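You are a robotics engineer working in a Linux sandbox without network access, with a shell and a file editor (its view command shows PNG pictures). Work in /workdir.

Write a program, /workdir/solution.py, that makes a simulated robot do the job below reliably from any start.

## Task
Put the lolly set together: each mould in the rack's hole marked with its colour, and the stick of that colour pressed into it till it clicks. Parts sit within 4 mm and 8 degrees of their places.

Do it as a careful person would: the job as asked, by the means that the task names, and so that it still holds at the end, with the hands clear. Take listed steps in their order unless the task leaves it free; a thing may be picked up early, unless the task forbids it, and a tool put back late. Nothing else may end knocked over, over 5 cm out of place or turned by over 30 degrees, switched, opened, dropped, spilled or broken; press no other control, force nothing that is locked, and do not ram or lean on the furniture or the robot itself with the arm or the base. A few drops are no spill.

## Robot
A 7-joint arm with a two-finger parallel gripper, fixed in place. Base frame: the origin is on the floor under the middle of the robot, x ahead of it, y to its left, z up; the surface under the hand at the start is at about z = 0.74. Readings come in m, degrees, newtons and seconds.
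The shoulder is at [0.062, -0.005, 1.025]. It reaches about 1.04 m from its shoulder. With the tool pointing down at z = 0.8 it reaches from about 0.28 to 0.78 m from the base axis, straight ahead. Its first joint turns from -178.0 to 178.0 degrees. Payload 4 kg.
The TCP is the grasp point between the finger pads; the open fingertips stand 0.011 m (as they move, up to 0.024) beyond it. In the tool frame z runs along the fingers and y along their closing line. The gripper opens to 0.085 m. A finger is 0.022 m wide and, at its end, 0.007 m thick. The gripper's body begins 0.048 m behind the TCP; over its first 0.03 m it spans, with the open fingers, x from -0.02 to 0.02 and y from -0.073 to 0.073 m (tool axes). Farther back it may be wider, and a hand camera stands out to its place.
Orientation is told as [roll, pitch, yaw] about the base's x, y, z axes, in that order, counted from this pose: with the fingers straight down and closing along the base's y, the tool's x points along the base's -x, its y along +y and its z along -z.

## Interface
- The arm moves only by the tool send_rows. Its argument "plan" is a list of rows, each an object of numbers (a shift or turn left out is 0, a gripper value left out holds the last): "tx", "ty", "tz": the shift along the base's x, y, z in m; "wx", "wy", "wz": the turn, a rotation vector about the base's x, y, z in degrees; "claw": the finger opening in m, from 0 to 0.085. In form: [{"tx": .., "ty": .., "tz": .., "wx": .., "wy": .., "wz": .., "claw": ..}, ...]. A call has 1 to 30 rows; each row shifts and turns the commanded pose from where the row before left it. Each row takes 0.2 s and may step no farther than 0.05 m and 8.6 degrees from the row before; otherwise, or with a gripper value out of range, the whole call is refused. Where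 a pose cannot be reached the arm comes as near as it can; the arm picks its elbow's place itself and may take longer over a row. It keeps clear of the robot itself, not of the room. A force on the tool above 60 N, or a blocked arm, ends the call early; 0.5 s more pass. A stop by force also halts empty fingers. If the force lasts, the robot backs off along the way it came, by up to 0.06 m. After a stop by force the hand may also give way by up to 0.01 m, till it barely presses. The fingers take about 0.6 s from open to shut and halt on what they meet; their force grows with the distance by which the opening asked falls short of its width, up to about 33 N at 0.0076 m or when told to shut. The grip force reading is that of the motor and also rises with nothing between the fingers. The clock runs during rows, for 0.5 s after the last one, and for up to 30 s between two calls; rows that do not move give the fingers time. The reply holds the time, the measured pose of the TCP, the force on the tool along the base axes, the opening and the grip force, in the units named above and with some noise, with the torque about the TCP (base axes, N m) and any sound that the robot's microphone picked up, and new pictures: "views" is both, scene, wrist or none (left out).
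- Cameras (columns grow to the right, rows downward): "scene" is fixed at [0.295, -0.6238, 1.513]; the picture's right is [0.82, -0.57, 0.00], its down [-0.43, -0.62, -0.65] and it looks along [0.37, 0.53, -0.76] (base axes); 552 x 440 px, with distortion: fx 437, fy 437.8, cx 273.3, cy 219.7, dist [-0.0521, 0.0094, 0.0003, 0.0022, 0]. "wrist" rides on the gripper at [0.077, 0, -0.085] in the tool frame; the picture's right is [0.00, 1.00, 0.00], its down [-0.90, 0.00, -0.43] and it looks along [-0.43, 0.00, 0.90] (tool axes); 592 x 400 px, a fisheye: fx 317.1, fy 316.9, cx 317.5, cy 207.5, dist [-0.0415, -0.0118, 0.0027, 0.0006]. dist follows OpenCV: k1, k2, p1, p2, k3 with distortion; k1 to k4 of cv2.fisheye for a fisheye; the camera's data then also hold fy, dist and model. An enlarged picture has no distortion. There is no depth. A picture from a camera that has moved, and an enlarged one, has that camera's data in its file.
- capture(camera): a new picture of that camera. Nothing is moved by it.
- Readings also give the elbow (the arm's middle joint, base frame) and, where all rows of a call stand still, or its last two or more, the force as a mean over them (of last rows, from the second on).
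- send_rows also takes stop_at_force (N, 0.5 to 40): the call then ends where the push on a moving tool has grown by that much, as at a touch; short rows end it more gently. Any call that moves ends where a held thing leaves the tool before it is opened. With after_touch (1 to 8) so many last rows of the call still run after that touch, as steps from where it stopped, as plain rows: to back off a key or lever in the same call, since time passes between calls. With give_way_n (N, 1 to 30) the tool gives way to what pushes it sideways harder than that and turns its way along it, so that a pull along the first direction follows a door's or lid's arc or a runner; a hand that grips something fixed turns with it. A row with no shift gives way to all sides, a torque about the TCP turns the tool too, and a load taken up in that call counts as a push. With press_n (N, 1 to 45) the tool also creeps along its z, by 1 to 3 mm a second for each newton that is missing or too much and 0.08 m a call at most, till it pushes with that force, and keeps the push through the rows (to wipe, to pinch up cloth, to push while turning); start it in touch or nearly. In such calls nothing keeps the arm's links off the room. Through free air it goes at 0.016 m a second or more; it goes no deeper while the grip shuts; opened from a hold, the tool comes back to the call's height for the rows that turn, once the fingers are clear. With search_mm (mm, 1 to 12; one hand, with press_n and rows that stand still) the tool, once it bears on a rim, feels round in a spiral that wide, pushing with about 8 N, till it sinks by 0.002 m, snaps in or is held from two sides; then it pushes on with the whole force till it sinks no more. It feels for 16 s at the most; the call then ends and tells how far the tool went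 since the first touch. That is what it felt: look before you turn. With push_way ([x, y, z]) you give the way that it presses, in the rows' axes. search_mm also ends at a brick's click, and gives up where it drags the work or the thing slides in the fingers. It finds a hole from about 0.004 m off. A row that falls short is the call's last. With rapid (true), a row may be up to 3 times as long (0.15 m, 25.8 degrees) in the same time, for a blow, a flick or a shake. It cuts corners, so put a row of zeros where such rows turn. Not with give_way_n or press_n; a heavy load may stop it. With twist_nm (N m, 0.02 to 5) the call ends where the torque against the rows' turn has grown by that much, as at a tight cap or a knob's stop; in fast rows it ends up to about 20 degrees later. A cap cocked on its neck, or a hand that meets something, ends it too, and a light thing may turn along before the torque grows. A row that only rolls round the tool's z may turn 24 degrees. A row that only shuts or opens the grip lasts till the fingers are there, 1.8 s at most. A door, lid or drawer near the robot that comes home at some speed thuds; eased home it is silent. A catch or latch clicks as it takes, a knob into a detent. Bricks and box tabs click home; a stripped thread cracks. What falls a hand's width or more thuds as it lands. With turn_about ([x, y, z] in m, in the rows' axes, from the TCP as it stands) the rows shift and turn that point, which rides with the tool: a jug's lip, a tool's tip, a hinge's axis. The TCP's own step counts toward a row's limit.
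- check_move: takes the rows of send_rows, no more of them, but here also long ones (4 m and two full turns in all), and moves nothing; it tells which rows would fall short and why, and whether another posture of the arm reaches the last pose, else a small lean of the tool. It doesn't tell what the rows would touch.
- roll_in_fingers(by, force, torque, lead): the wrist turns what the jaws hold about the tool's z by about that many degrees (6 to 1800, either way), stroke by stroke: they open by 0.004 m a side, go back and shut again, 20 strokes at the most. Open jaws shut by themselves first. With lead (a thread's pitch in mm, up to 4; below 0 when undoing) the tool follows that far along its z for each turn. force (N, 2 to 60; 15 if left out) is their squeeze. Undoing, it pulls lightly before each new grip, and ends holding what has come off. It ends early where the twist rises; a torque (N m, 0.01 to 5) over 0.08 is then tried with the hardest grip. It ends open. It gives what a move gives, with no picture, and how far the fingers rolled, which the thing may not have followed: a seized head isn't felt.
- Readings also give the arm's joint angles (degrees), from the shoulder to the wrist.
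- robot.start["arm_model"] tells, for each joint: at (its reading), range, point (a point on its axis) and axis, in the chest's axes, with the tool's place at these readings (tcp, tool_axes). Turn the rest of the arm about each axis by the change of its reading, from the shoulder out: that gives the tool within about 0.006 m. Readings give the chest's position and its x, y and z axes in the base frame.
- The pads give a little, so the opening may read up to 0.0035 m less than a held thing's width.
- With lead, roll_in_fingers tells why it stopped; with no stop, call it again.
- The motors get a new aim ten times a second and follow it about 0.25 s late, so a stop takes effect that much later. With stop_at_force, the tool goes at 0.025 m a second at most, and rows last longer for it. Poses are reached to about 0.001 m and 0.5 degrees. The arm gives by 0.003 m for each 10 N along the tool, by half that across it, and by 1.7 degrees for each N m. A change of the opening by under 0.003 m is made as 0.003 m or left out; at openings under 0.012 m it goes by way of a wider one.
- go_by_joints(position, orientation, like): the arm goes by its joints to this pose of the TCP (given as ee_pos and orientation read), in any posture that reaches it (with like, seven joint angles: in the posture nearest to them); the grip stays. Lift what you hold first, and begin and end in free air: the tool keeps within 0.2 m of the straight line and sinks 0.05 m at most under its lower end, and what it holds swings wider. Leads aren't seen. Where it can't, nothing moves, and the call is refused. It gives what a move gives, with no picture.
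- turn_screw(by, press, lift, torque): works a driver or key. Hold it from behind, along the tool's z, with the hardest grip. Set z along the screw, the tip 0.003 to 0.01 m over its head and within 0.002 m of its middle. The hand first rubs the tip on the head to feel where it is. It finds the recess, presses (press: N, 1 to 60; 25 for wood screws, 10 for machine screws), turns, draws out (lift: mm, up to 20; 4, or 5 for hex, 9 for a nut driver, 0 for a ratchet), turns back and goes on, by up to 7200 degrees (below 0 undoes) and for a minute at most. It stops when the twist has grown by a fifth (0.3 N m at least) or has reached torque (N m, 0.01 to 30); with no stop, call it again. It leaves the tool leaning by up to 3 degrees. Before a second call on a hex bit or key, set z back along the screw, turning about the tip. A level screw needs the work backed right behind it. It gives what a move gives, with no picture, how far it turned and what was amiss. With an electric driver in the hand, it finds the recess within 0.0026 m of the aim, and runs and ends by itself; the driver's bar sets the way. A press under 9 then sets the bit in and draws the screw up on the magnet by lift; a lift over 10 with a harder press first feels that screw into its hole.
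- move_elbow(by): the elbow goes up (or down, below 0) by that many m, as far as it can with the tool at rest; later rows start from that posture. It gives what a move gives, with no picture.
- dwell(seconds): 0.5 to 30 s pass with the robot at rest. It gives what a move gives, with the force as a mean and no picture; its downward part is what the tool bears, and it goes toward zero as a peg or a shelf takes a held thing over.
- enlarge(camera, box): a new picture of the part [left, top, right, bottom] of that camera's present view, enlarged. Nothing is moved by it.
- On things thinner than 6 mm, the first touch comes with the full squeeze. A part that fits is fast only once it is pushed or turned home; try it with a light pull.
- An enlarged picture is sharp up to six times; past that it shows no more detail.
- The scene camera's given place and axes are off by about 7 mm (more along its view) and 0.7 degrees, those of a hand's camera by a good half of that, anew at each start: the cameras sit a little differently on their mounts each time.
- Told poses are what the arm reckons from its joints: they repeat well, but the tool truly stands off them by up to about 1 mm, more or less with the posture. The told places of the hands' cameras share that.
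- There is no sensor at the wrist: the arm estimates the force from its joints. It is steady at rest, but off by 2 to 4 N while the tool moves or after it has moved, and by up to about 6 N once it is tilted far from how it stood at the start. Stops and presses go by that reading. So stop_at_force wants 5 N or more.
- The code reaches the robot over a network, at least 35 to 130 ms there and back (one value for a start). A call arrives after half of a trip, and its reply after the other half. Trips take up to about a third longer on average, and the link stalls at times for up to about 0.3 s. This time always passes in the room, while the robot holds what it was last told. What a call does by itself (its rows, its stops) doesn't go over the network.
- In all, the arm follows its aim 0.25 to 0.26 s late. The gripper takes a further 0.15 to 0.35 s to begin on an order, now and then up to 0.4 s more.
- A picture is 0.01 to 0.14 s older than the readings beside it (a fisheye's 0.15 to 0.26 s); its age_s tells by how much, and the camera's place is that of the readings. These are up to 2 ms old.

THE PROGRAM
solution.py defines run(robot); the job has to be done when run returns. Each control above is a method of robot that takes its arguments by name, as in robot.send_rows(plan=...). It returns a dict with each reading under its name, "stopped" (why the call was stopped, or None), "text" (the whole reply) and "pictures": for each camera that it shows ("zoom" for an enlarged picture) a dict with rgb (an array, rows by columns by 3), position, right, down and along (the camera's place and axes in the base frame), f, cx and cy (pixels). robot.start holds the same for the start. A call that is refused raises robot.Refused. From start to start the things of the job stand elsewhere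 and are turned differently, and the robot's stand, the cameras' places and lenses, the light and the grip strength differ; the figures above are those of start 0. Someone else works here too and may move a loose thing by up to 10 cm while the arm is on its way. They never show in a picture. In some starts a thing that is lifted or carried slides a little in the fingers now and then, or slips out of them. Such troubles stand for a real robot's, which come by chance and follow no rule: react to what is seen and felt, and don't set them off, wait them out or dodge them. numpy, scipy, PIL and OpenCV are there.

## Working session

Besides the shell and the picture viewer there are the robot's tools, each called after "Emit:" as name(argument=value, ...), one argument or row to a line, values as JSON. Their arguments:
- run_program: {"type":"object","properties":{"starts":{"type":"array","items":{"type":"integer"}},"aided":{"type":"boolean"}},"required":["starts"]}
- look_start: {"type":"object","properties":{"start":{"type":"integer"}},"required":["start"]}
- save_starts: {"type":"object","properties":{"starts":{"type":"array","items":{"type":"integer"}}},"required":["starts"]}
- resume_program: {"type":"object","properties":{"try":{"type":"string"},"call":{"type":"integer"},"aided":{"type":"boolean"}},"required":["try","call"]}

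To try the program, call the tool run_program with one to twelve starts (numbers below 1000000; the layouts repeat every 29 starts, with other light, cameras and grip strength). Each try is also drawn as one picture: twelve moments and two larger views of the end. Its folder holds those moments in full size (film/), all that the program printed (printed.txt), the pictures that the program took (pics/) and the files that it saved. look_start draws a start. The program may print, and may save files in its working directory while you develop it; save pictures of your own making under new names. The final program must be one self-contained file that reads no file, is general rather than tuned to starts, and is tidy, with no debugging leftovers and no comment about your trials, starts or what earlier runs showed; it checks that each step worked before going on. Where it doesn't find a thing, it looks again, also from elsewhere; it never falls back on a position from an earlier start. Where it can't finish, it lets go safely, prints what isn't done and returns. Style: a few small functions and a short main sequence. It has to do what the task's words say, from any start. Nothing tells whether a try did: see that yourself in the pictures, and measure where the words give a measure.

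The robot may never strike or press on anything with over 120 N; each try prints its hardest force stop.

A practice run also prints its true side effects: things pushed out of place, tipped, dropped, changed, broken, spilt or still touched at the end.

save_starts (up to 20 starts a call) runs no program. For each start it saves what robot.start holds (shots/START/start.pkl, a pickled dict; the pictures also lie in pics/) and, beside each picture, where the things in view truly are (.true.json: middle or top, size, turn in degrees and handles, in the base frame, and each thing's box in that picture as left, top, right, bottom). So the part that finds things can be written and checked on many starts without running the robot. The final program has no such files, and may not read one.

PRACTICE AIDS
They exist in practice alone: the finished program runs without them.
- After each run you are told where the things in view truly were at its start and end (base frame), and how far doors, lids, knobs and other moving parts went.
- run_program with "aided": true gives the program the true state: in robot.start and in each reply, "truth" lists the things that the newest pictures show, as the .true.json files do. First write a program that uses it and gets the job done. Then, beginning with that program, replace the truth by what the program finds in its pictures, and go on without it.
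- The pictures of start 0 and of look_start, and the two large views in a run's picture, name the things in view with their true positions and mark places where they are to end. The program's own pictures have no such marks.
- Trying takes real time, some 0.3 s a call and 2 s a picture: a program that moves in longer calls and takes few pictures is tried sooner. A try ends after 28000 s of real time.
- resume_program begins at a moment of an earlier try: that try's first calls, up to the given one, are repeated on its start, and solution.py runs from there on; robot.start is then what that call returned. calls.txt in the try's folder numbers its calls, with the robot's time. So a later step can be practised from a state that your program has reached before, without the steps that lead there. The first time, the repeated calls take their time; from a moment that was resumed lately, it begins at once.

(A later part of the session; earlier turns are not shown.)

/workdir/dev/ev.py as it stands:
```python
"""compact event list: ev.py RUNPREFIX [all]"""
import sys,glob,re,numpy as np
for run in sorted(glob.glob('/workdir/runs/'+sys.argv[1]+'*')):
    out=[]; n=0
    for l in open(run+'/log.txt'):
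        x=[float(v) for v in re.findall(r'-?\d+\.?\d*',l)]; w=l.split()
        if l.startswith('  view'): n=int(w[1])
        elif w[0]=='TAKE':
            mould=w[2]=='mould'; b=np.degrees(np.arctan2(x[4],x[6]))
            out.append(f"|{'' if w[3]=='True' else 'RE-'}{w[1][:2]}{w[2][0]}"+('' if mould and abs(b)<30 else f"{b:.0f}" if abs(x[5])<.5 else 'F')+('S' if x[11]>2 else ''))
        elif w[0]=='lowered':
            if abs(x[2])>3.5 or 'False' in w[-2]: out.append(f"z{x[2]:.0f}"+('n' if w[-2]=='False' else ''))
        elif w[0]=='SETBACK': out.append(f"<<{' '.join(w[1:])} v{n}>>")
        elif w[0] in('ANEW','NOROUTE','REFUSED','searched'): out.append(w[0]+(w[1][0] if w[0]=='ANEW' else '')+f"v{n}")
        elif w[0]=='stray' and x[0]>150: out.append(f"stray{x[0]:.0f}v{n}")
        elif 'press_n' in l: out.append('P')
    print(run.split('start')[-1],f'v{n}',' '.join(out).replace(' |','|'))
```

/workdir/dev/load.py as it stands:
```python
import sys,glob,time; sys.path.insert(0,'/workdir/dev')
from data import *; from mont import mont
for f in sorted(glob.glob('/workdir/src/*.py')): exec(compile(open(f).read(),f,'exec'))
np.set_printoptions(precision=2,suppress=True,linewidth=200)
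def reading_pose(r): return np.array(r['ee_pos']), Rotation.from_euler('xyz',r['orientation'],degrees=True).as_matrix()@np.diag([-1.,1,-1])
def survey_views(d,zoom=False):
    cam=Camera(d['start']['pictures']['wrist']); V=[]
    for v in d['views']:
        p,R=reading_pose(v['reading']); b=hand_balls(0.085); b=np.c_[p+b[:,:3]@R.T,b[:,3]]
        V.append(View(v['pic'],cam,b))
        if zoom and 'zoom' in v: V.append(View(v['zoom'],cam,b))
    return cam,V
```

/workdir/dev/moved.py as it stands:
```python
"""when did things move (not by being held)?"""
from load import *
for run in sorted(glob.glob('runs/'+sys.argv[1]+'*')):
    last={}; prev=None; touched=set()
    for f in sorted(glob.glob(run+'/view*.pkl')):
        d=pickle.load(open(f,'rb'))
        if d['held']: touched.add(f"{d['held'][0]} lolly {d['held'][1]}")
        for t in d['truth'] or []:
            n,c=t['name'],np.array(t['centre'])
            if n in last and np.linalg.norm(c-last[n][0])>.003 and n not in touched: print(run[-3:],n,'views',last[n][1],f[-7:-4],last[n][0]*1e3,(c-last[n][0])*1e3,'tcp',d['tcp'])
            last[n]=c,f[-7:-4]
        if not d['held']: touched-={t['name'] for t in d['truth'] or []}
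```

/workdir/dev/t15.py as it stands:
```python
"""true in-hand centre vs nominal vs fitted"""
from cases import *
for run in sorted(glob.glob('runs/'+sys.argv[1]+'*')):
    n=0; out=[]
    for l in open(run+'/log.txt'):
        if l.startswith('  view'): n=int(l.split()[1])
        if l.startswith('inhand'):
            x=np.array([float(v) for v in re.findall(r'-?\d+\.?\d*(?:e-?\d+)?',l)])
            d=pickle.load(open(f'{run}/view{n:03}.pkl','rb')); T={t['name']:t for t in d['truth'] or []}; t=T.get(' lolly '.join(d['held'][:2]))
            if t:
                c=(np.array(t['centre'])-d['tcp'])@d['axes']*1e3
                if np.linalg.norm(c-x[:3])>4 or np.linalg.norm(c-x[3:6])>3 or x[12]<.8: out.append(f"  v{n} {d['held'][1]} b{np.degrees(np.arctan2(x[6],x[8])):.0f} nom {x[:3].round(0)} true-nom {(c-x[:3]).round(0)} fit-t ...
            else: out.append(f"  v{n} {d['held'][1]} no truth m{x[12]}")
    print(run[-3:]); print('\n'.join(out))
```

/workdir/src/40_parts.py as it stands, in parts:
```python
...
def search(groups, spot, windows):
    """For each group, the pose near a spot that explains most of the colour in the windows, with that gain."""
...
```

Emit:
run_program(
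  starts=[178,181,183,185,186,188,189,190,191,192,193,196],
  aided=true,
)

```text
start 178: the program ran to its end; ended at 664 s after 294 calls; force stops 0; side effects: none; picture: runs/017_start178/film.png
truly, at the start (base frame, m): lolly rack middle [0.632, -0.172, 0.762], turned -91.0 degrees; yellow lolly mould middle [0.531, -0.505, 0.779], turned 106.0 degrees; green lolly mould middle [0.397, -0.121, 0.779], turned 82.0 degrees; orange lolly mould middle [0.753, -0.428, 0.779], turned -81.0 degrees; pink lolly mould middle [0.614, 0.193, 0.779], turned -32.0 degrees; purple lolly mould middle [0.447, 0.002, 0.779], turned 132.0 degrees; yellow lolly stick middle [0.708, -0.116, 0.767], turned 105.0 degrees; green lolly stick middle [0.641, 0.101, 0.767], turned -73.0 degrees; orange lolly stick middle [0.487, -0.402, 0.767], turned -132.0 degrees; pink lolly stick middle [0.446, -0.235, 0.767], turned -89.0 degrees; purple lolly stick middle [0.517, 0.188, 0.767], turned -54.0 degrees; stick drainer middle [0.537, -0.191, 0.772], turned -90.0 degrees; leaflet middle [0.878, -0.113, 0.873], turned -91.0 degrees
truly, at the end (base frame, m): lolly rack middle [0.632, -0.172, 0.762], turned -91.0 degrees; yellow lolly mould middle [0.638, -0.04, 0.785], turned -179.0 degrees; green lolly mould middle [0.636, -0.106, 0.785], turned 58.0 degrees; orange lolly mould middle [0.635, -0.171, 0.785], turned -129.0 degrees; pink lolly mould middle [0.632, -0.237, 0.785], turned -34.0 degrees; purple lolly mould middle [0.631, -0.305, 0.785], turned 61.0 degrees; yellow lolly stick middle [0.638, -0.04, 0.815], turned 100.0 degrees; green lolly stick middle [0.636, -0.106, 0.815], turned -59.0 degrees; orange lolly stick middle [0.635, -0.171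, 0.815], turned 104.0 degrees; pink lolly stick middle [0.632, -0.237, 0.815], turned -167.0 degrees; purple lolly stick middle [0.631, -0.305, 0.815], turned -70.0 degrees; stick drainer middle [0.537, -0.191, 0.772], turned -90.0 degrees
The lolly set is put together.

start 181: the program ran to its end; ended at 687 s after 281 calls; force stops 0; side effects: none; picture: runs/017_start181/film.png
truly, at the start (base frame, m): lolly rack middle [0.638, 0.015, 0.762], turned -90.0 degrees; yellow lolly mould middle [0.482, -0.249, 0.779], turned 109.0 degrees; green lolly mould middle [0.695, 0.355, 0.779], turned -19.0 degrees; orange lolly mould middle [0.409, -0.285, 0.779], turned -98.0 degrees; pink lolly mould middle [0.749, 0.203, 0.779], turned 150.0 degrees; purple lolly mould middle [0.532, 0.308, 0.779], turned -25.0 degrees; yellow lolly stick middle [0.663, -0.28, 0.767], turned 105.0 degrees; green lolly stick middle [0.712, 0.024, 0.767], turned 145.0 degrees; orange lolly stick middle [0.512, -0.12, 0.767], turned 30.0 degrees; pink lolly stick middle [0.43, 0.12, 0.767], turned 154.0 degrees; purple lolly stick middle [0.483, -0.035, 0.767], turned 28.0 degrees; stick drainer middle [0.539, 0.023, 0.772], turned -89.0 degrees
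truly, at the end (base frame, m): lolly rack middle [0.638, 0.015, 0.762], turned -90.0 degrees; yellow lolly mould middle [0.641, 0.148, 0.785], turned 121.0 degrees; green lolly mould middle [0.64, 0.081, 0.785], turned 4.0 degrees; orange lolly mould middle [0.641, 0.014, 0.785], turned -98.0 degrees; pink lolly mould middle [0.641, -0.05, 0.785], turned 102.0 degrees; purple lolly mould middle [0.64, -0.116, 0.785], turned -84.0 degrees; yellow lolly stick middle [0.641, 0.148, 0.815], turned 110.0 degrees; green lolly stick middle [0.64, 0.081, 0.815], turned -154.0 degrees; orange lolly stick middle [0.641, 0.014, 0.815], turned 80.0 degrees; pink lolly stick middle [0.641, -0.05, 0.815], turned -154.0 degrees; purple lolly stick middle [0.64, -0.116, 0.815], turned 129.0 degrees; stick drainer middle [0.539, 0.023, 0.772], turned -89.0 degrees
The lolly set is put together.

start 183: the program ran to its end; ended at 738 s after 317 calls; force stops 0; side effects: none; picture: runs/017_start183/film.png
truly, at the start (base frame, m): lolly rack middle [0.678, -0.064, 0.762], turned -95.0 degrees; yellow lolly mould middle [0.66, -0.36, 0.779], turned -84.0 degrees; green lolly mould middle [0.51, 0.158, 0.779], turned 71.0 degrees; orange lolly mould middle [0.598, -0.427, 0.779], turned 50.0 degrees; pink lolly mould middle [0.641, 0.342, 0.779], turned 97.0 degrees; purple lolly mould middle [0.7, 0.157, 0.779], turned -32.0 degrees; yellow lolly stick middle [0.548, -0.388, 0.767], turned -114.0 degrees; green lolly stick middle [0.634, 0.209, 0.767], turned 97.0 degrees; orange lolly stick middle [0.46, -0.107, 0.767], turned 53.0 degrees; pink lolly stick middle [0.48, -0.015, 0.767], turned -8.0 degrees; purple lolly stick middle [0.442, -0.283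, 0.767], turned -135.0 degrees; stick drainer middle [0.539, -0.07, 0.772], turned -89.0 degrees
truly, at the end (base frame, m): lolly rack middle [0.678, -0.064, 0.762], turned -95.0 degrees; yellow lolly mould middle [0.693, 0.066, 0.785], turned -76.0 degrees; green lolly mould middle [0.687, 0.0, 0.785], turned 78.0 degrees; orange lolly mould middle [0.68, -0.064, 0.785], turned 64.0 degrees; pink lolly mould middle [0.675, -0.13, 0.785], turned 39.0 degrees; purple lolly mould middle [0.669, -0.196, 0.785], turned -87.0 degrees; yellow lolly stick middle [0.693, 0.066, 0.815], turned 91.0 degrees; green lolly stick middle [0.687, 0.0, 0.815], turned -94.0 degrees; orange lolly stick middle [0.68, -0.064, 0.815], turned 139.0 degrees; pink lolly stick middle [0.675, -0.13, 0.815], turned -59.0 degrees; purple lolly stick middle [0.669, -0.196, 0.815], turned -83.0 degrees; stick drainer middle [0.539, -0.07, 0.772], turned -89.0 degrees; ice cube tray middle [0.899, 0.335, 0.756], turned -6.0 degrees; leaflet middle [0.855, -0.046, 0.873], turned -89.0 degrees
Looking again, as the orange mould did not go into its place.
The lolly set is put together.

start 185: the program ran to its end; ended at 813 s after 330 calls; force stops 0; side effects: none; picture: runs/017_start185/film.png
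truly, at the start (base frame, m): lolly rack middle [0.644, -0.104, 0.762], turned -91.0 degrees; yellow lolly mould middle [0.466, -0.313, 0.779], turned 158.0 degrees; green lolly mould middle [0.73, -0.057, 0.779], turned 32.0 degrees; orange lolly mould middle [0.657, -0.336, 0.779], turned 138.0 degrees; pink lolly mould middle [0.702, 0.182, 0.779], turned 104.0 degrees; purple lolly mould middle [0.536, 0.242, 0.779], turned -126.0 degrees; yellow lolly stick middle [0.497, -0.173, 0.767], turned -45.0 degrees; green lolly stick middle [0.575, 0.159, 0.767], turned 93.0 degrees; orange lolly stick middle [0.482, -0.227, 0.767], turned 5.0 degrees; pink lolly stick middle [0.459, -0.058, 0.767], turned 40.0 degrees; purple lolly stick middle [0.427, 0.072, 0.767], turned 114.0 degrees; stick drainer middle [0.534, -0.085, 0.772], turned -90.0 degrees
truly, at the end (base frame, m): lolly rack middle [0.644, -0.104, 0.762], turned -91.0 degrees; yellow lolly mould middle [0.649, 0.028, 0.785], turned 173.0 degrees; green lolly mould middle [0.648, -0.037, 0.785], turned -3.0 degrees; orange lolly mould middle [0.647, -0.105, 0.785], turned 141.0 degrees; pink lolly mould middle [0.646, -0.169, 0.785], turned 45.0 degrees; purple lolly mould middle [0.644, -0.236, 0.785], turned -150.0 degrees; yellow lolly stick middle [0.649, 0.028, 0.815], turned 176.0 degrees; green lolly stick middle [0.648, -0.037, 0.815], turned -150.0 degrees; orange lolly stick middle [0.647, -0.105, 0.815], turned -152.0 degrees; pink lolly stick middle [0.646, -0.169, 0.815], turned -142.0 degrees; purple lolly stick middle [0.644, -0.236, 0.815], turned 158.0 degrees; stick drainer middle [0.534, -0.085, 0.772], turned -90.0 degrees
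Looking again, as something green is not where it was.
The lolly set is put together.

start 186: the program ran to its end; ended at 857 s after 374 calls; force stops 0; side effects: none; picture: runs/017_start186/film.png
truly, at the start (base frame, m): lolly rack middle [0.655, -0.086, 0.762], turned -78.0 degrees; yellow lolly mould middle [0.425, -0.248, 0.779], turned 150.0 degrees; green lolly mould middle [0.439, -0.063, 0.779], turned 100.0 degrees; orange lolly mould middle [0.497, -0.315, 0.779], turned 74.0 degrees; pink lolly mould middle [0.623, 0.234, 0.779], turned -2.0 degrees; purple lolly mould middle [0.501, 0.224, 0.779], turned 123.0 degrees; yellow lolly stick middle [0.721, 0.063, 0.767], turned -67.0 degrees; green lolly stick middle [0.568, 0.314, 0.767], turned -122.0 degrees; orange lolly stick middle [0.606, -0.38, 0.767], turned 127.0 degrees; pink lolly stick middle [0.747, -0.058, 0.767], turned -57.0 degrees; purple lolly stick middle [0.459, 0.116, 0.767], turned 111.0 degrees; stick drainer middle [0.534, -0.085, 0.772], turned -90.0 degrees
truly, at the end (base frame, m): lolly rack middle [0.655, -0.086, 0.762], turned -78.0 degrees; yellow lolly mould middle [0.632, 0.044, 0.785], turned 151.0 degrees; green lolly mould middle [0.645, -0.019, 0.785], turned 53.0 degrees; orange lolly mould middle [0.659, -0.086, 0.785], turned 119.0 degrees; pink lolly mould middle [0.671, -0.149, 0.785], turned -50.0 degrees; purple lolly mould middle [0.684, -0.215, 0.785], turned 27.0 degrees; yellow lolly stick middle [0.632, 0.044, 0.815], turned 142.0 degrees; green lolly stick middle [0.645, -0.019, 0.815], turned -137.0 degrees; orange lolly stick middle [0.659, -0.086, 0.815], turned -105.0 degrees; pink lolly stick middle [0.671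, -0.149, 0.815], turned 175.0 degrees; purple lolly stick middle [0.684, -0.215, 0.815], turned 170.0 degrees; stick drainer middle [0.534, -0.085, 0.772], turned -90.0 degrees
Looking again, as the pink stick slipped out of the fingers.
Looking again, as the pink stick did not go into its place.
The lolly set is put together.

start 188: the program ran to its end; ended at 690 s after 288 calls; force stops 0; side effects: none; picture: runs/017_start188/film.png
truly, at the start (base frame, m): lolly rack middle [0.651, 0.431, 0.762], turned -53.0 degrees; yellow lolly mould middle [0.753, 0.156, 0.779], turned 129.0 degrees; green lolly mould middle [0.384, 0.509, 0.779], turned -168.0 degrees; orange lolly mould middle [0.692, 0.08, 0.779], turned 26.0 degrees; pink lolly mould middle [0.317, 0.58, 0.779], turned 63.0 degrees; purple lolly mould middle [0.278, 0.279, 0.779], turned 74.0 degrees; yellow lolly stick middle [0.535, 0.165, 0.767], turned 56.0 degrees; green lolly stick middle [0.63, 0.205, 0.767], turned 19.0 degrees; orange lolly stick middle [0.588, 0.065, 0.767], turned 106.0 degrees; pink lolly stick middle [0.77, 0.09, 0.767], turned -168.0 degrees; purple lolly stick middle [0.395, 0.263, 0.767], turned -170.0 degrees; stick drainer middle [0.519, 0.246, 0.772], turned -49.0 degrees
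truly, at the end (base frame, m): lolly rack middle [0.652, 0.431, 0.762], turned -53.0 degrees; yellow lolly mould middle [0.574, 0.537, 0.785], turned 156.0 degrees; green lolly mould middle [0.614, 0.484, 0.785], turned 179.0 degrees; orange lolly mould middle [0.654, 0.432, 0.785], turned 80.0 degrees; pink lolly mould middle [0.694, 0.379, 0.785], turned 1.0 degrees; purple lolly mould middle [0.734, 0.329, 0.785], turned 120.0 degrees; yellow lolly stick middle [0.574, 0.537, 0.815], turned -110.0 degrees; green lolly stick middle [0.614, 0.484, 0.815], turned -70.0 degrees; orange lolly stick middle [0.654, 0.432, 0.815], turned -165.0 degrees; pink lolly stick middle [0.694, 0.379, 0.815], turned -102.0 degrees; purple lolly stick middle [0.734, 0.329, 0.815], turned -38.0 degrees; stick drainer middle [0.519, 0.246, 0.772], turned -49.0 degrees
The lolly set is put together.

start 189: the program ran to its end; ended at 738 s after 306 calls; force stops 0; side effects: none; picture: runs/017_start189/film.png
truly, at the start (base frame, m): lolly rack middle [0.689, -0.046, 0.762], turned -82.0 degrees; yellow lolly mould middle [0.358, -0.284, 0.779], turned 93.0 degrees; green lolly mould middle [0.722, 0.26, 0.779], turned 86.0 degrees; orange lolly mould middle [0.637, -0.301, 0.779], turned 28.0 degrees; pink lolly mould middle [0.475, 0.281, 0.779], turned -39.0 degrees; purple lolly mould middle [0.64, 0.213, 0.779], turned -64.0 degrees; yellow lolly stick middle [0.446, -0.214, 0.767], turned -115.0 degrees; green lolly stick middle [0.457, -0.024, 0.767], turned 27.0 degrees; orange lolly stick middle [0.572, -0.187, 0.767], turned -89.0 degrees; pink lolly stick middle [0.562, -0.441, 0.767], turned -87.0 degrees; purple lolly stick middle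 [0.454, 0.102, 0.763], turned -104.0 degrees; stick drainer middle [0.534, -0.085, 0.772], turned -90.0 degrees
truly, at the end (base frame, m): lolly rack middle [0.689, -0.046, 0.762], turned -82.0 degrees; yellow lolly mould middle [0.674, 0.085, 0.785], turned 102.0 degrees; green lolly mould middle [0.684, 0.021, 0.785], turned 114.0 degrees; orange lolly mould middle [0.692, -0.046, 0.785], turned 38.0 degrees; pink lolly mould middle [0.7, -0.111, 0.785], turned -49.0 degrees; purple lolly mould middle [0.709, -0.177, 0.785], turned -76.0 degrees; yellow lolly stick middle [0.674, 0.085, 0.815], turned -139.0 degrees; green lolly stick middle [0.684, 0.021, 0.815], turned 168.0 degrees; orange lolly stick middle [0.692, -0.046, 0.815], turned -79.0 degrees; pink lolly stick middle [0.7, -0.111, 0.815], turned -89.0 degrees; purple lolly stick middle [0.709, -0.177, 0.815], turned -138.0 degrees; stick drainer middle [0.534, -0.085, 0.772], turned -90.0 degrees
The lolly set is put together.

start 190: the program ran to its end; ended at 793 s after 336 calls; force stops 0; side effects: none; picture: runs/017_start190/film.png
truly, at the start (base frame, m): lolly rack middle [0.598, 0.411, 0.762], turned -59.0 degrees; yellow lolly mould middle [0.734, 0.148, 0.779], turned -51.0 degrees; green lolly mould middle [0.43, 0.232, 0.779], turned -155.0 degrees; orange lolly mould middle [0.781, 0.089, 0.779], turned -136.0 degrees; pink lolly mould middle [0.4, 0.302, 0.779], turned -173.0 degrees; purple lolly mould middle [0.221, 0.565, 0.779], turned 18.0 degrees; yellow lolly stick middle [0.78, 0.294, 0.767], turned 126.0 degrees; green lolly stick middle [0.373, 0.554, 0.767], turned 36.0 degrees; orange lolly stick middle [0.641, 0.072, 0.767], turned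 -176.0 degrees; pink lolly stick middle [0.585, 0.086, 0.767], turned -119.0 degrees; purple lolly stick middle [0.402, 0.626, 0.767], turned 36.0 degrees; stick drainer middle [0.508, 0.317, 0.772], turned -45.0 degrees
truly, at the end (base frame, m): lolly rack middle [0.598, 0.411, 0.762], turned -59.0 degrees; yellow lolly mould middle [0.533, 0.526, 0.785], turned 2.0 degrees; green lolly mould middle [0.567, 0.469, 0.785], turned -90.0 degrees; orange lolly mould middle [0.6, 0.413, 0.785], turned -128.0 degrees; pink lolly mould middle [0.634, 0.355, 0.785], turned -113.0 degrees; purple lolly mould middle [0.667, 0.299, 0.785], turned -9.0 degrees; yellow lolly stick middle [0.533, 0.526, 0.815], turned 30.0 degrees; green lolly stick middle [0.567, 0.469, 0.815], turned 49.0 degrees; orange lolly stick middle [0.6, 0.413, 0.815], turned -129.0 degrees; pink lolly stick middle [0.634, 0.355, 0.815], turned -117.0 degrees; purple lolly stick middle [0.667, 0.299, 0.815], turned -37.0 degrees; stick drainer middle [0.508, 0.317, 0.772], turned -45.0 degrees
Looking again, as the orange stick did not go into its place.
The lolly set is put together.

start 191: the program ran to its end; ended at 718 s after 307 calls; force stops 0; side effects: none; picture: runs/017_start191/film.png
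truly, at the start (base frame, m): lolly rack middle [0.681, 0.349, 0.762], turned 135.0 degrees; yellow lolly mould middle [0.849, 0.152, 0.779], turned 138.0 degrees; green lolly mould middle [0.226, 0.511, 0.779], turned -130.0 degrees; orange lolly mould middle [0.65, 0.056, 0.779], turned -7.0 degrees; pink lolly mould middle [0.473, 0.544, 0.779], turned -45.0 degrees; purple lolly mould middle [0.404, 0.473, 0.779], turned 122.0 degrees; yellow lolly stick middle [0.534, 0.218, 0.767], turned -90.0 degrees; green lolly stick middle [0.351, 0.604, 0.767], turned 164.0 degrees; orange lolly stick middle [0.434, 0.31, 0.767], turned 143.0 degrees; pink lolly stick middle [0.368, 0.413, 0.764], turned 6.0 degrees; purple lolly stick middle [0.544, 0.125, 0.767], turned -150.0 degrees
truly, at the end (base frame, m): lolly rack middle [0.681, 0.349, 0.762], turned 135.0 degrees; yellow lolly mould middle [0.773, 0.253, 0.785], turned 135.0 degrees; green lolly mould middle [0.725, 0.301, 0.785], turned -131.0 degrees; orange lolly mould middle [0.68, 0.347, 0.785], turned 39.0 degrees; pink lolly mould middle [0.632, 0.395, 0.785], turned -58.0 degrees; purple lolly mould middle [0.586, 0.442, 0.785], turned 119.0 degrees; yellow lolly stick middle [0.773, 0.253, 0.815], turned -121.0 degrees; green lolly stick middle [0.725, 0.301, 0.815], turned -63.0 degrees; orange lolly stick middle [0.68, 0.347, 0.815], turned -144.0 degrees; pink lolly stick middle [0.632, 0.395, 0.815], turned -131.0 degrees; purple lolly stick middle [0.586, 0.442, 0.815], turned 169.0 degrees; stick drainer middle [0.547, 0.283, 0.772], turned -56.0 degrees
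Looking again, as the rack is not where it was.
The lolly set is put together.

start 192: the program ran to its end; ended at 737 s after 312 calls; force stops 0; side effects: none; picture: runs/017_start192/film.png
truly, at the start (base frame, m): lolly rack middle [0.754, 0.332, 0.762], turned 142.0 degrees; yellow lolly mould middle [0.582, 0.025, 0.779], turned -178.0 degrees; green lolly mould middle [0.524, 0.537, 0.779], turned 61.0 degrees; orange lolly mould middle [0.758, 0.013, 0.779], turned -169.0 degrees; pink lolly mould middle [0.274, 0.528, 0.779], turned -147.0 degrees; purple lolly mould middle [0.41, 0.313, 0.779], turned -29.0 degrees; yellow lolly stick middle [0.55, 0.344, 0.767], turned 21.0 degrees; green lolly stick middle [0.307, 0.428, 0.767], turned -108.0 degrees; orange lolly stick middle [0.603, 0.166, 0.767], turned 155.0 degrees; pink lolly stick middle [0.515, 0.44, 0.767], turned 46.0 degrees; purple lolly stick middle [0.754, 0.17, 0.767], turned 78.0 degrees; stick drainer middle [0.544, 0.282, 0.772], turned -45.0 degrees
truly, at the end (base frame, m): lolly rack middle [0.754, 0.332, 0.762], turned 142.0 degrees; yellow lolly mould middle [0.856, 0.248, 0.785], turned -119.0 degrees; green lolly mould middle [0.803, 0.289, 0.785], turned 51.0 degrees; orange lolly mould middle [0.753, 0.33, 0.785], turned -135.0 degrees; pink lolly mould middle [0.7, 0.371, 0.785], turned -123.0 degrees; purple lolly mould middle [0.65, 0.412, 0.785], turned -162.0 degrees; yellow lolly stick middle [0.856, 0.248, 0.815], turned -64.0 degrees; green lolly stick middle [0.803, 0.289, 0.815], turned -139.0 degrees; orange lolly stick middle [0.753, 0.33, 0.815], turned -72.0 degrees; pink lolly stick middle [0.7, 0.371, 0.815], turned -66.0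 degrees; purple lolly stick middle [0.65, 0.412, 0.815], turned 54.0 degrees
The lolly set is put together.

start 193: the program ran to its end; ended at 1048 s after 434 calls; force stops 0; side effects: none; picture: runs/017_start193/film.png
truly, at the start (base frame, m): lolly rack middle [0.634, 0.071, 0.762], turned -90.0 degrees; yellow lolly mould middle [0.396, -0.077, 0.779], turned 125.0 degrees; green lolly mould middle [0.628, 0.295, 0.779], turned -167.0 degrees; orange lolly mould middle [0.537, -0.232, 0.779], turned 16.0 degrees; pink lolly mould middle [0.453, 0.485, 0.779], turned 85.0 degrees; purple lolly mould middle [0.444, 0.4, 0.779], turned 10.0 degrees; yellow lolly stick middle [0.482, 0.249, 0.767], turned -24.0 degrees; green lolly stick middle [0.493, 0.129, 0.767], turned 104.0 degrees; orange lolly stick middle [0.594, -0.229, 0.767], turned -131.0 degrees; pink lolly stick middle [0.694, -0.167, 0.767], turned 75.0 degrees; purple lolly stick middle [0.714, -0.045, 0.766], turned 168.0 degrees; stick drainer middle [0.534, 0.115, 0.772], turned -90.0 degrees
truly, at the end (base frame, m): lolly rack middle [0.634, 0.071, 0.762], turned -90.0 degrees; yellow lolly mould middle [0.637, 0.203, 0.785], turned -133.0 degrees; green lolly mould middle [0.638, 0.137, 0.785], turned -147.0 degrees; orange lolly mould middle [0.637, 0.072, 0.785], turned 19.0 degrees; pink lolly mould middle [0.636, 0.005, 0.785], turned 116.0 degrees; purple lolly mould middle [0.636, -0.061, 0.785], turned -24.0 degrees; yellow lolly stick middle [0.637, 0.203, 0.815], turned 22.0 degrees; green lolly stick middle [0.638, 0.137, 0.815], turned 152.0 degrees; orange lolly stick middle [0.637, 0.072, 0.815], turned -156.0 degrees; pink lolly stick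 middle [0.636, 0.005, 0.815], turned 105.0 degrees; purple lolly stick middle [0.636, -0.061, 0.815], turned 109.0 degrees; stick drainer middle [0.534, 0.115, 0.772], turned -90.0 degrees
Looking again, as the pink mould slipped out of the fingers.
Looking again, as the pink mould slipped out of the fingers.
Looking again, as the yellow stick slipped out of the fingers.
Looking again, as the yellow stick has turned in the fingers.
The lolly set is put together.

start 196: the program ran to its end; ended at 1018 s after 424 calls; force stops 0; side effects: none; picture: runs/017_start196/film.png
truly, at the start (base frame, m): lolly rack middle [0.684, 0.08, 0.762], turned -95.0 degrees; yellow lolly mould middle [0.591, -0.157, 0.779], turned -87.0 degrees; green lolly mould middle [0.605, 0.391, 0.779], turned -42.0 degrees; orange lolly mould middle [0.523, -0.191, 0.779], turned 70.0 degrees; pink lolly mould middle [0.44, 0.316, 0.779], turned 54.0 degrees; purple lolly mould middle [0.529, 0.334, 0.779], turned 12.0 degrees; yellow lolly stick middle [0.495, 0.003, 0.767], turned 21.0 degrees; green lolly stick middle [0.675, 0.331, 0.767], turned -33.0 degrees; orange lolly stick middle [0.643, -0.346, 0.767], turned -56.0 degrees; pink lolly stick middle [0.453, 0.157, 0.767], turned 18.0 degrees; purple lolly stick middle [0.445, 0.223, 0.766], turned -108.0 degrees; stick drainer middle [0.534, 0.087, 0.772], turned -77.0 degrees
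truly, at the end (base frame, m): lolly rack middle [0.684, 0.08, 0.762], turned -95.0 degrees; yellow lolly mould middle [0.698, 0.211, 0.785], turned -74.0 degrees; green lolly mould middle [0.692, 0.145, 0.785], turned -102.0 degrees; orange lolly mould middle [0.686, 0.08, 0.785], turned 129.0 degrees; pink lolly mould middle [0.68, 0.013, 0.785], turned 77.0 degrees; purple lolly mould middle [0.675, -0.052, 0.785], turned 10.0 degrees; yellow lolly stick middle [0.698, 0.211, 0.815], turned 39.0 degrees; green lolly stick middle [0.692, 0.145, 0.815], turned 149.0 degrees; orange lolly stick middle [0.686, 0.08, 0.815], turned 43.0 degrees; pink lolly stick middle [0.68, 0.013, 0.815], turned 136.0 degrees; purple lolly stick middle [0.675, -0.052, 0.815], turned 84.0 degrees; stick drainer middle [0.534, 0.087, 0.772], turned -77.0 degrees
Looking again, as something green is not where it was.
Looking again, as the green stick did not go into its place.
Looking again, as the green stick slipped out of the fingers.
Looking again, as the orange stick has turned in the fingers.
The lolly set is put together.
```

```bash
cd /workdir && cp solution.py dev/solution_017.py; cp -r src src_v3; python3 dev/ev.py 017 | sed 's/REFUSEDv[0-9]* *//g; s/searchedv[0-9]*//g' | cut -c1-600; python3 dev/moved.py 017 | cut -c1-110
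```

```text
178 v50 |pim|orm|grm|pum|yem|pis-70|RE-ors-115 |ors-70 |RE-yes105|yes78 z4|RE-grs-115 |grs-70 |RE-pus105 |pus55 
181 v47 |yem|pim|orm|pum|grm|pis-78|yes-78|RE-grs130|grs55|RE-pus-105S |pus-70|RE-ors-115S  |ors55 
183 v56 |orm z36 z35 <<the orange mould did not go into its place 108.9 v10>>|yem|pum|orm|grm|pim|pus-78|grs-70|RE-ors-105S  |ors-70 |RE-pis-105S |pis-70 |RE-yes105 |yes78 
185 v60 |yem|grm|pim stray164v15|orm|pum|RE-yes-105S stray260v23 stray291v25|yes-78 stray370v26 <<something green is not where it was 300.4 v26>>|yes-78|RE-grs105|grs-70|RE-ors-145S|ors-70|RE-pis115S|pis-70|RE-pus-105 |pus-70
186 v69 |orm|grm|pim|yem|pum|pus-78|grs-78|RE-pis-115 |RE-pis-130|RE-ors105 |ors-70|RE-yes-115 |yes78 |RE-pis115 |pis-78  <<the pink stick slipped out of the fingers 679.1 v46>>|RE-pis-90  z32 z31 z33 <<the pink stick did not go into its place 767.4 v55>>|pis-30
188 v52 |orm|grm|pim|yem|pum|pus-78 P|RE-grs-105S|grs-78|RE-yes145S|yes-78 |RE-ors105S |ors70  z5 P|RE-pis-90 |pis70
189 v49 |pum|orm|grm|pim|yem|yes-78|RE-ors-105S  |ors-70 |RE-grs-105|grs-70 z5 P|RE-pus90|pus55|RE-pis115 |pis-70  z7 P 
190 v59 |yem|pim|grm|pum|orm|RE-yes-130 |yes-78 z5 P|RE-grs115 |grs-70|RE-pis105 |pis-70|RE-ors-115 z39 z39 z40 <<the orange stick did not go into its place 599.5 v40>>|ors30|RE-pus130|pus78 z4
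191 v56 |orm|yem|pim|pum|grm|pus-78|yes-78S|RE-ors-130  |ors-70|RE-pis90|pis55 |RE-grs130 |grs-70 <<the rack is not where it was 607.5 v42>>|grs55
192 v52 |grm|orm|pum|yem-36|pim|ors-78S P|grs-78|RE-pus-130 |pus-78|RE-pis-115 |pis-70|RE-yes115S|RE-yes115S |yes78 z4
193 v82 |pum|orm|grm|yem|pim <<the pink mould slipped out of the fingers 207.1 v20>>|RE-pim-90|pim36 <<the pink mould slipped out of the fingers 322.3 v30>>|pim-48 |grs-70S|RE-yes130S|yes-70  <<the yellow stick slipped out of the fingers 533.6 v45>>|yes55S z18 <<the yellow stick has turned in the fingers 636.5 v53>>|yes30 z10 P|RE-pus-105|pus55 P|RE-pis-105 |pis-78 z5 P|RE-ors115 |ors55
196 v83 |yem|grm|pum stray351v14 <<something green is not where it was 134.4 v14>>|pim|orm|pum|RE-yes-105S  |yes-78 |RE-grs-130 z43 z43 z42 <<the green stick did not go into its place 445.1 v37>>|RE-pus130S|pus-70|RE-pis-105S |pis-78 |RE-grs-115 z42 z42 <<the green stick slipped out of the fingers 749.5 v56>>|grs-62|RE-ors90|ors-70  z23 <<the orange stick has turned in the fingers 926.8 v69>>|ors-30
185 orange lolly stick views 008 009 [ 482. -227.  767.] [ 2. 20.  0.] tcp [0.65 0.03 0.92]
185 green lolly stick views 020 021 [575. 159. 767.] [-20.   3.   0.] tcp [ 0.64 -0.24  0.92]
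185 orange lolly stick views 023 024 [ 484. -207.  767.] [  7. -12.   0.] tcp [0.72 0.16 0.9 ]
186 pink lolly stick views 046 047 [ 413. -216.  767.] [-37. -13.   0.] tcp [ 0.35 -0.26  1.11]
192 yellow lolly stick views 036 037 [550. 344. 767.] [ 10. -18.   0.] tcp [0.45 0.19 0.89]
193 pink lolly mould views 020 021 [453. 485. 779.] [125. -74. -21.] tcp [0.36 0.25 1.11]
193 pink lolly mould views 030 031 [441. 484. 758.] [ 61. -63.   0.] tcp [0.36 0.25 1.11]
193 yellow lolly stick views 045 046 [400. 141. 766.] [  68. -104.    1.] tcp [0.36 0.25 1.11]
196 green lolly stick views 011 012 [675. 331. 767.] [14. 15.  0.] tcp [0.69 0.15 0.92]
```

View /workdir/runs/017_start196/film.png

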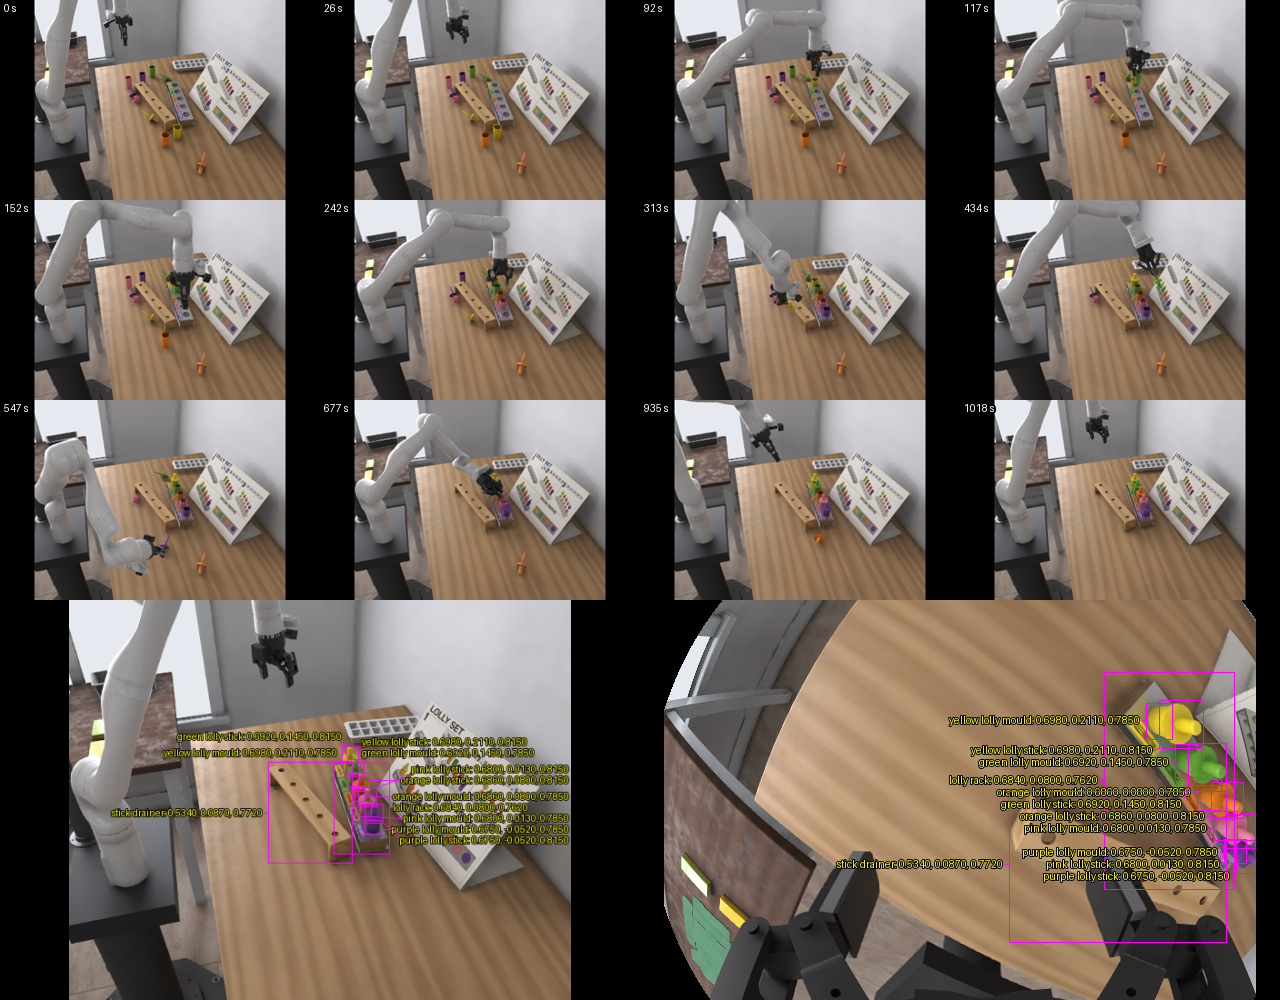

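```bash
cd /workdir && python3 dev/t15.py 017 | grep -v "m0.4 .*XX" | awk '/^[0-9]/{s=$1;next} {print s,$0}' | sed 's/size.*//; s/  */ /g' | python3 -c "
import sys,re
for l in sys.stdin:
    m=re.search(r'true-nom \[(.*?)\]',l)
    if m and max(abs(float(x)) for x in m.group(1).split())>4 or 'no truth' in l: print(l.strip())"; awk '/^  view 8 /{f=1} /^  view 11 /{f=0} f' runs/017_start183/log.txt | grep "^inhand\|^fixture\|^sight\|^lowered" | sed 's/  */ /g'| cut -c1-250; grep "^fixtures\|^fingers" runs/017_start183/log.txt| sed 's/  */ /g'; python3 dev/vv.py 017_start183 9 10; cp dev/a.png dev/b.png;  python3 dev/vv.py 017_start196 35 36 37 54 55 69
```

```text
186 v31 stick b-130 nom [14. 0. 29.] true-nom [-3. -0. 5.] fit-true [ 2. 0. -4.] fitb-133 m0.9
186 v54 stick b-90 nom [18. 0. 18.] true-nom [ 4. -0. 12.] fit-true [-2. 1. 1.] fitb-130 m0.82
190 v39 stick b-115 nom [16. 0. 25.] true-nom [-3. -0. 19.] fit-true [-2. -1. -2.] fitb-162 m0.79
193 v53 stick b55 nom [24. 0. 37.] true-nom [-24. -1. 15.] fit-true [-2. 1. -0.] fitb8 m0.81
196 v25 mould b12 nom [ 6. 0. 37.] true-nom [-1. -0. -5.] fit-true [-1. 0. 2.] fitb12 m0.96
196 v36 stick b-130 nom [14. 0. 29.] true-nom [-17. -0. 18.] fit-true [ 1. 0. -8.] fitb-178 m0.79
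196 v37 stick b-178 nom [-2. 0. 39.] true-nom [-0. -0. 7.] fit-true [ 0. 0. -7.] fitb-179 m0.93
196 v55 stick b-115 nom [16. 0. 25.] true-nom [-14. -1. 21.] fit-true [ 0. 1. -7.] fitb-168 m0.77
196 v56 stick b-168 nom [ 2. 0. 39.] true-nom [-0. -0. 8.] fit-true [ 0. 0. -7.] fitb-169 m0.92
196 v69 stick b-70 nom [-28. 0. 31.] true-nom [27. -0. 28.] fit-true [-10. 1. -7.] fitb-55 m0.73
sight orange mould [ 0.5226 -1.3775 0. ] [ 0.5965 -0.4271 0.779 ] [ 0. 0. -1.] [0.95 0.92]
inhand [-6.2374 0. 37.0981] [-6.508 -0.0809 37.7661] [-0.2079 0. 0.9781] [-0.2815 -0.0046 0.9595] [0.93 0.81] world [ 0.6799 -0.0643 0.8782] [-0.0656 -0.0417 -0.997 ]
fixture rack [0.75 1. 0.49] [ 0.4622 -0.2029 0.0182]
lowered [-0.0326 0.4767 36.029 ] True False
inhand [-6.508 -0.0809 37.7661] [-7.195 -0.1379 38.0833] [-0.2815 -0.0046 0.9595] [-0.3045 -0.0053 0.9525] [0.94 0.81] world [ 0.68 -0.0649 0.8777] [-0.0868 -0.0563 -0.9946]
fixture rack [0.75 0.96 0.1 ] [-0.0574 0.0499 0.0324]
lowered [-0.3008 -0.1382 35.4344] True False
lowered [ 0.5876 -0.2014 0.3157] True False
fingers [0.9189 0.9054] [-0.0006 0.0009 0.0019 0. 0. 0. ]
fixtures [0.7209 0.8881 0.5176] [array([ 0.6804, -0.0646, 4.6243]), array([ 0.5379, -0.07 , 1.5963]), array([ 0.8553, -0.0455, 4.7283])] [-0.0006 0.0009 0.0019 -0.0069 -0.0058 0.0023]
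fixtures [0.6644 0.8064 0.4752] [array([ 0.6803, -0.0645, 4.625 ]), array([ 0.5379, -0.0699, 1.5974]), array([ 0.8549, -0.0441, 4.7302])] [-0.0006 0.0009 0.0019 -0.0069 -0.0058 0.0023]
fixtures [0.4969 0.8635 0.4209] [array([ 0.6799, -0.0648, 4.6231]), array([ 0.5378, -0.0701, 1.5965]), array([ 0.8549, -0.0448, 4.73 ])] [-0.0006 0.0009 0.0019 -0.0069 -0.0058 0.0023]
```

View /workdir/dev/a.png

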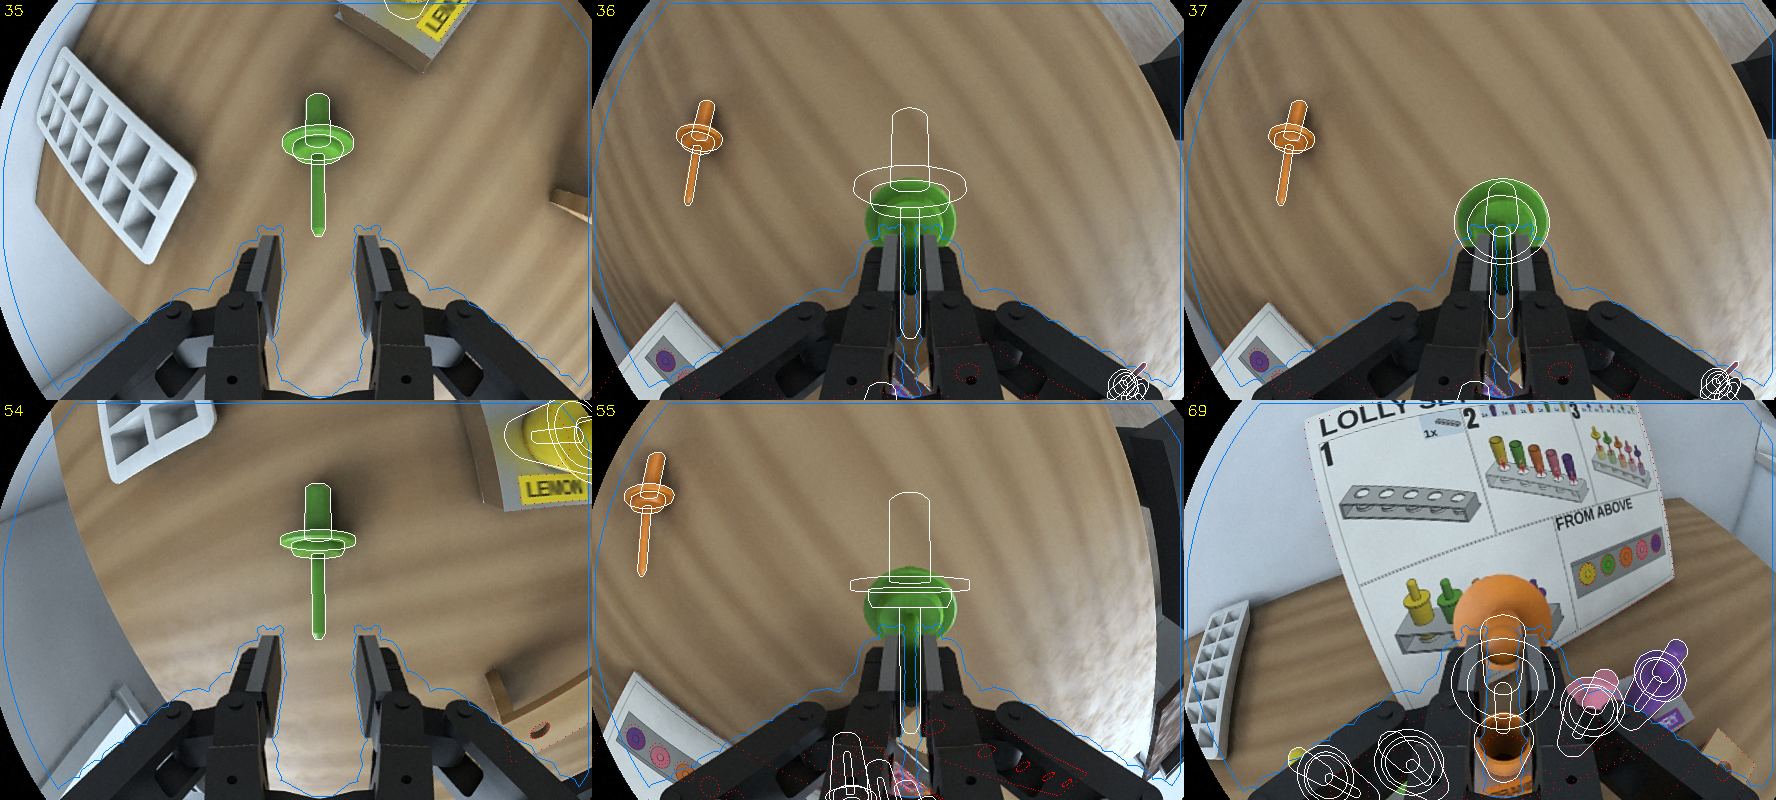

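View /workdir/dev/b.png

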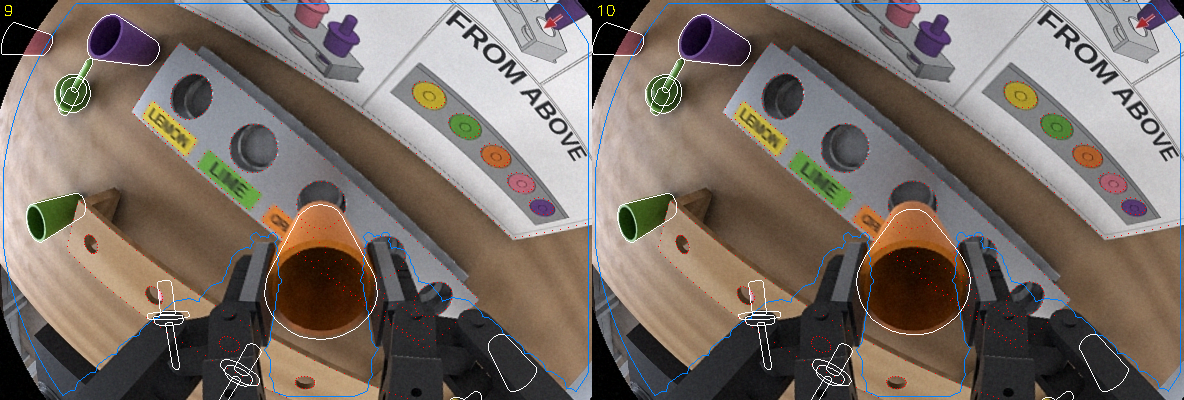

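```bash
cd /workdir && (awk '/^  view 68 /{f=1} /^  view 70 /{f=0} f' runs/017_start196/log.txt | head -16;  awk '/^  view 52 /{f=1} /^  view 54 /{f=0} f' runs/017_start193/log.txt | head -16; grep -B3 "rack is not where" runs/017_start191/log.txt | head -1; grep -A3 "^  view 42 " runs/017_start191/log.txt) | sed 's/  */ /g'| cut -c1-200; python3 dev/vv.py 017_start196 68; cp dev/a.png dev/b.png; python3 dev/vv.py 017_start193 52 53;  cp dev/a.png dev/c.png; python3 dev/vv.py 017_start191 42; python3 -c "
import cv2,numpy as np
cv2.imwrite('dev/a.png',np.hstack([cv2.imread(f'dev/{c}.png') for c in 'bca']))"
```

```text
 view 68 cpu 185
sight orange stick [ 0.0344 -0.4227 0. ] [ 0.5995 -0.1786 0.7673] [0.4761 0.7713 0.4224] [0.83 1. ]
searched [ 0.5995 -0.1786 0.7673] [0.4761 0.7713 0.4224] [0.83 1. ]
 rows 21 {'stop_at_force': 10}
 > 886.8 [ 0.5778 -0.2133 0.768 ] [-0.2, -44.9, 58.2] F [1.6, -0.8, 2.1] w 0.0403 0.0 [-46. 61. -2. 80. -49. 62. -44.] 
 rows 1 {}
 > 888.2 [ 0.5778 -0.2137 0.7683] [-0.2, -44.9, 58.2] F [1.6, -0.8, 2.3] w 0.0159 29.0 [-46. 61. -2. 80. -49. 62. -44.] 
 rows 21 {'stop_at_force': 15}
 > 893.1 [ 0.578 -0.2137 0.8699] [-0.2, -44.8, 58.7] F [2.3, -1.7, 1.6] w 0.0157 28.8 [-45. 51. -1. 79. -46. 70. -52.] 
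 go [-35. 35. -0. 96. -50. 47. -43.]
 > 895.3 [ 0.6022 -0.1652 0.9142] [-21.7, -30.1, 73.6] F [1.6, -1.9, 1.8] w 0.0157 28.4 [-35. 35. 0. 96. -50. 47. -43.] 
 go [-22. 26. 0. 107. -53. 24. -32.]
 > 897.3 [ 0.6238 -0.1164 0.9349] [-34.4, -11.9, 85.0] F [1.5, -1.7, 1.3] w 0.0157 28.8 [-22. 26. -0. 107. -53. 24. -32.] 
 go [ -6. 23. 2. 114. -56. 2. -20.]
 > 899.3 [ 0.6412 -0.066 0.9475] [-40.7, 8.4, 94.2] F [-0.1, -1.1, 1.0] w 0.0157 28.8 [ -7. 23. 0. 114. -52. 2. -24.] 
 go [ 9. 25. 2. 118. -59. -19. -8.]
 view 52 cpu 137
sight yellow stick [-1.0617 0.1838 0. ] [0.4686 0.0366 0.7673] [ 0.7212 -0.5491 0.4224] [0.91 1. ]
 rows 26 {'stop_at_force': 10}
 > 597.6 [0.4327 0.0637 0.7661] [0.8, 60.2, 143.3] F [1.4, 0.2, -2.0] w 0.0403 0.1 [ 62. 63. 9. 135. -82. -52. -21.] 
 rows 1 {}
 > 599.0 [0.4329 0.0638 0.766 ] [0.7, 60.2, 143.3] F [1.0, -0.1, -1.9] w 0.0157 29.0 [ 62. 63. 9. 135. -82. -52. -21.] 
 rows 24 {'stop_at_force': 15}
 > 604.4 [0.4227 0.0804 0.8651] [-0.2, 60.0, 142.5] F [1.3, 0.0, -2.7] w 0.0157 29.0 [ 66. 43. 10. 138. -96. -54. 1.] 
 go [ 62. 43. 9. 130. -100. -57. -20.]
 > 606.3 [0.459 0.0972 0.8784] [-43.3, 49.3, 90.0] F [0.7, -0.7, -3.3] w 0.0157 28.8 [ 62. 42. 10. 130. -100. -56. -20.] 
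 go [ 58. 43. 8. 121. -104. -60. -41.]
 > 608.1 [0.4937 0.1169 0.8894] [-59.3, 25.8, 63.5] F [1.5, 0.6, -3.0] w 0.0157 28.7 [ 59. 43. 9. 121. -104. -59. -41.] 
 go [ 55. 44. 6. 111. -108. -63. -62.]
 > 610.0 [0.5287 0.1391 0.9001] [-62.3, -0.4, 46.3] F [0.5, 0.0, -2.6] w 0.0157 28.8 [ 55. 44. 7. 111. -108. -63. -62.] 
 go [ 52. 45. 5. 101. -112. -66. -82.]
 > 611.8 [0.5625 0.1625 0.9102] [-57.3, -26.4, 28.9] F [-0.5, -0.4, -3.0] w 0.0157 29.0 [ 52. 45. 5. 102. -112. -65. -83.] 
 > 605.8 [0.3457 0.3254 0.769 ] [0.0, -45.1, -22.7] F [1.5, -0.2, -1.3] w 0.0405 0.1 [ 79. 51. 1. 112. 64. 50. 22.] 
 view 42 cpu 108
inhand [-27.7209 0. 30.5896] [-27.4059 -0.0338 30.7431] [-0.9397 0. 0.342 ] [-0.9414 0.0032 0.3372] [0.96 0.39] world [0.7244 0.3016 0.8888] [-0.0013 -0.0049 -1. ]
fixture rack [0.52 0. 0. ] [0. 0. 0.]
 go [ 7. 49. 3. 77. -68. 62. 119.]
```

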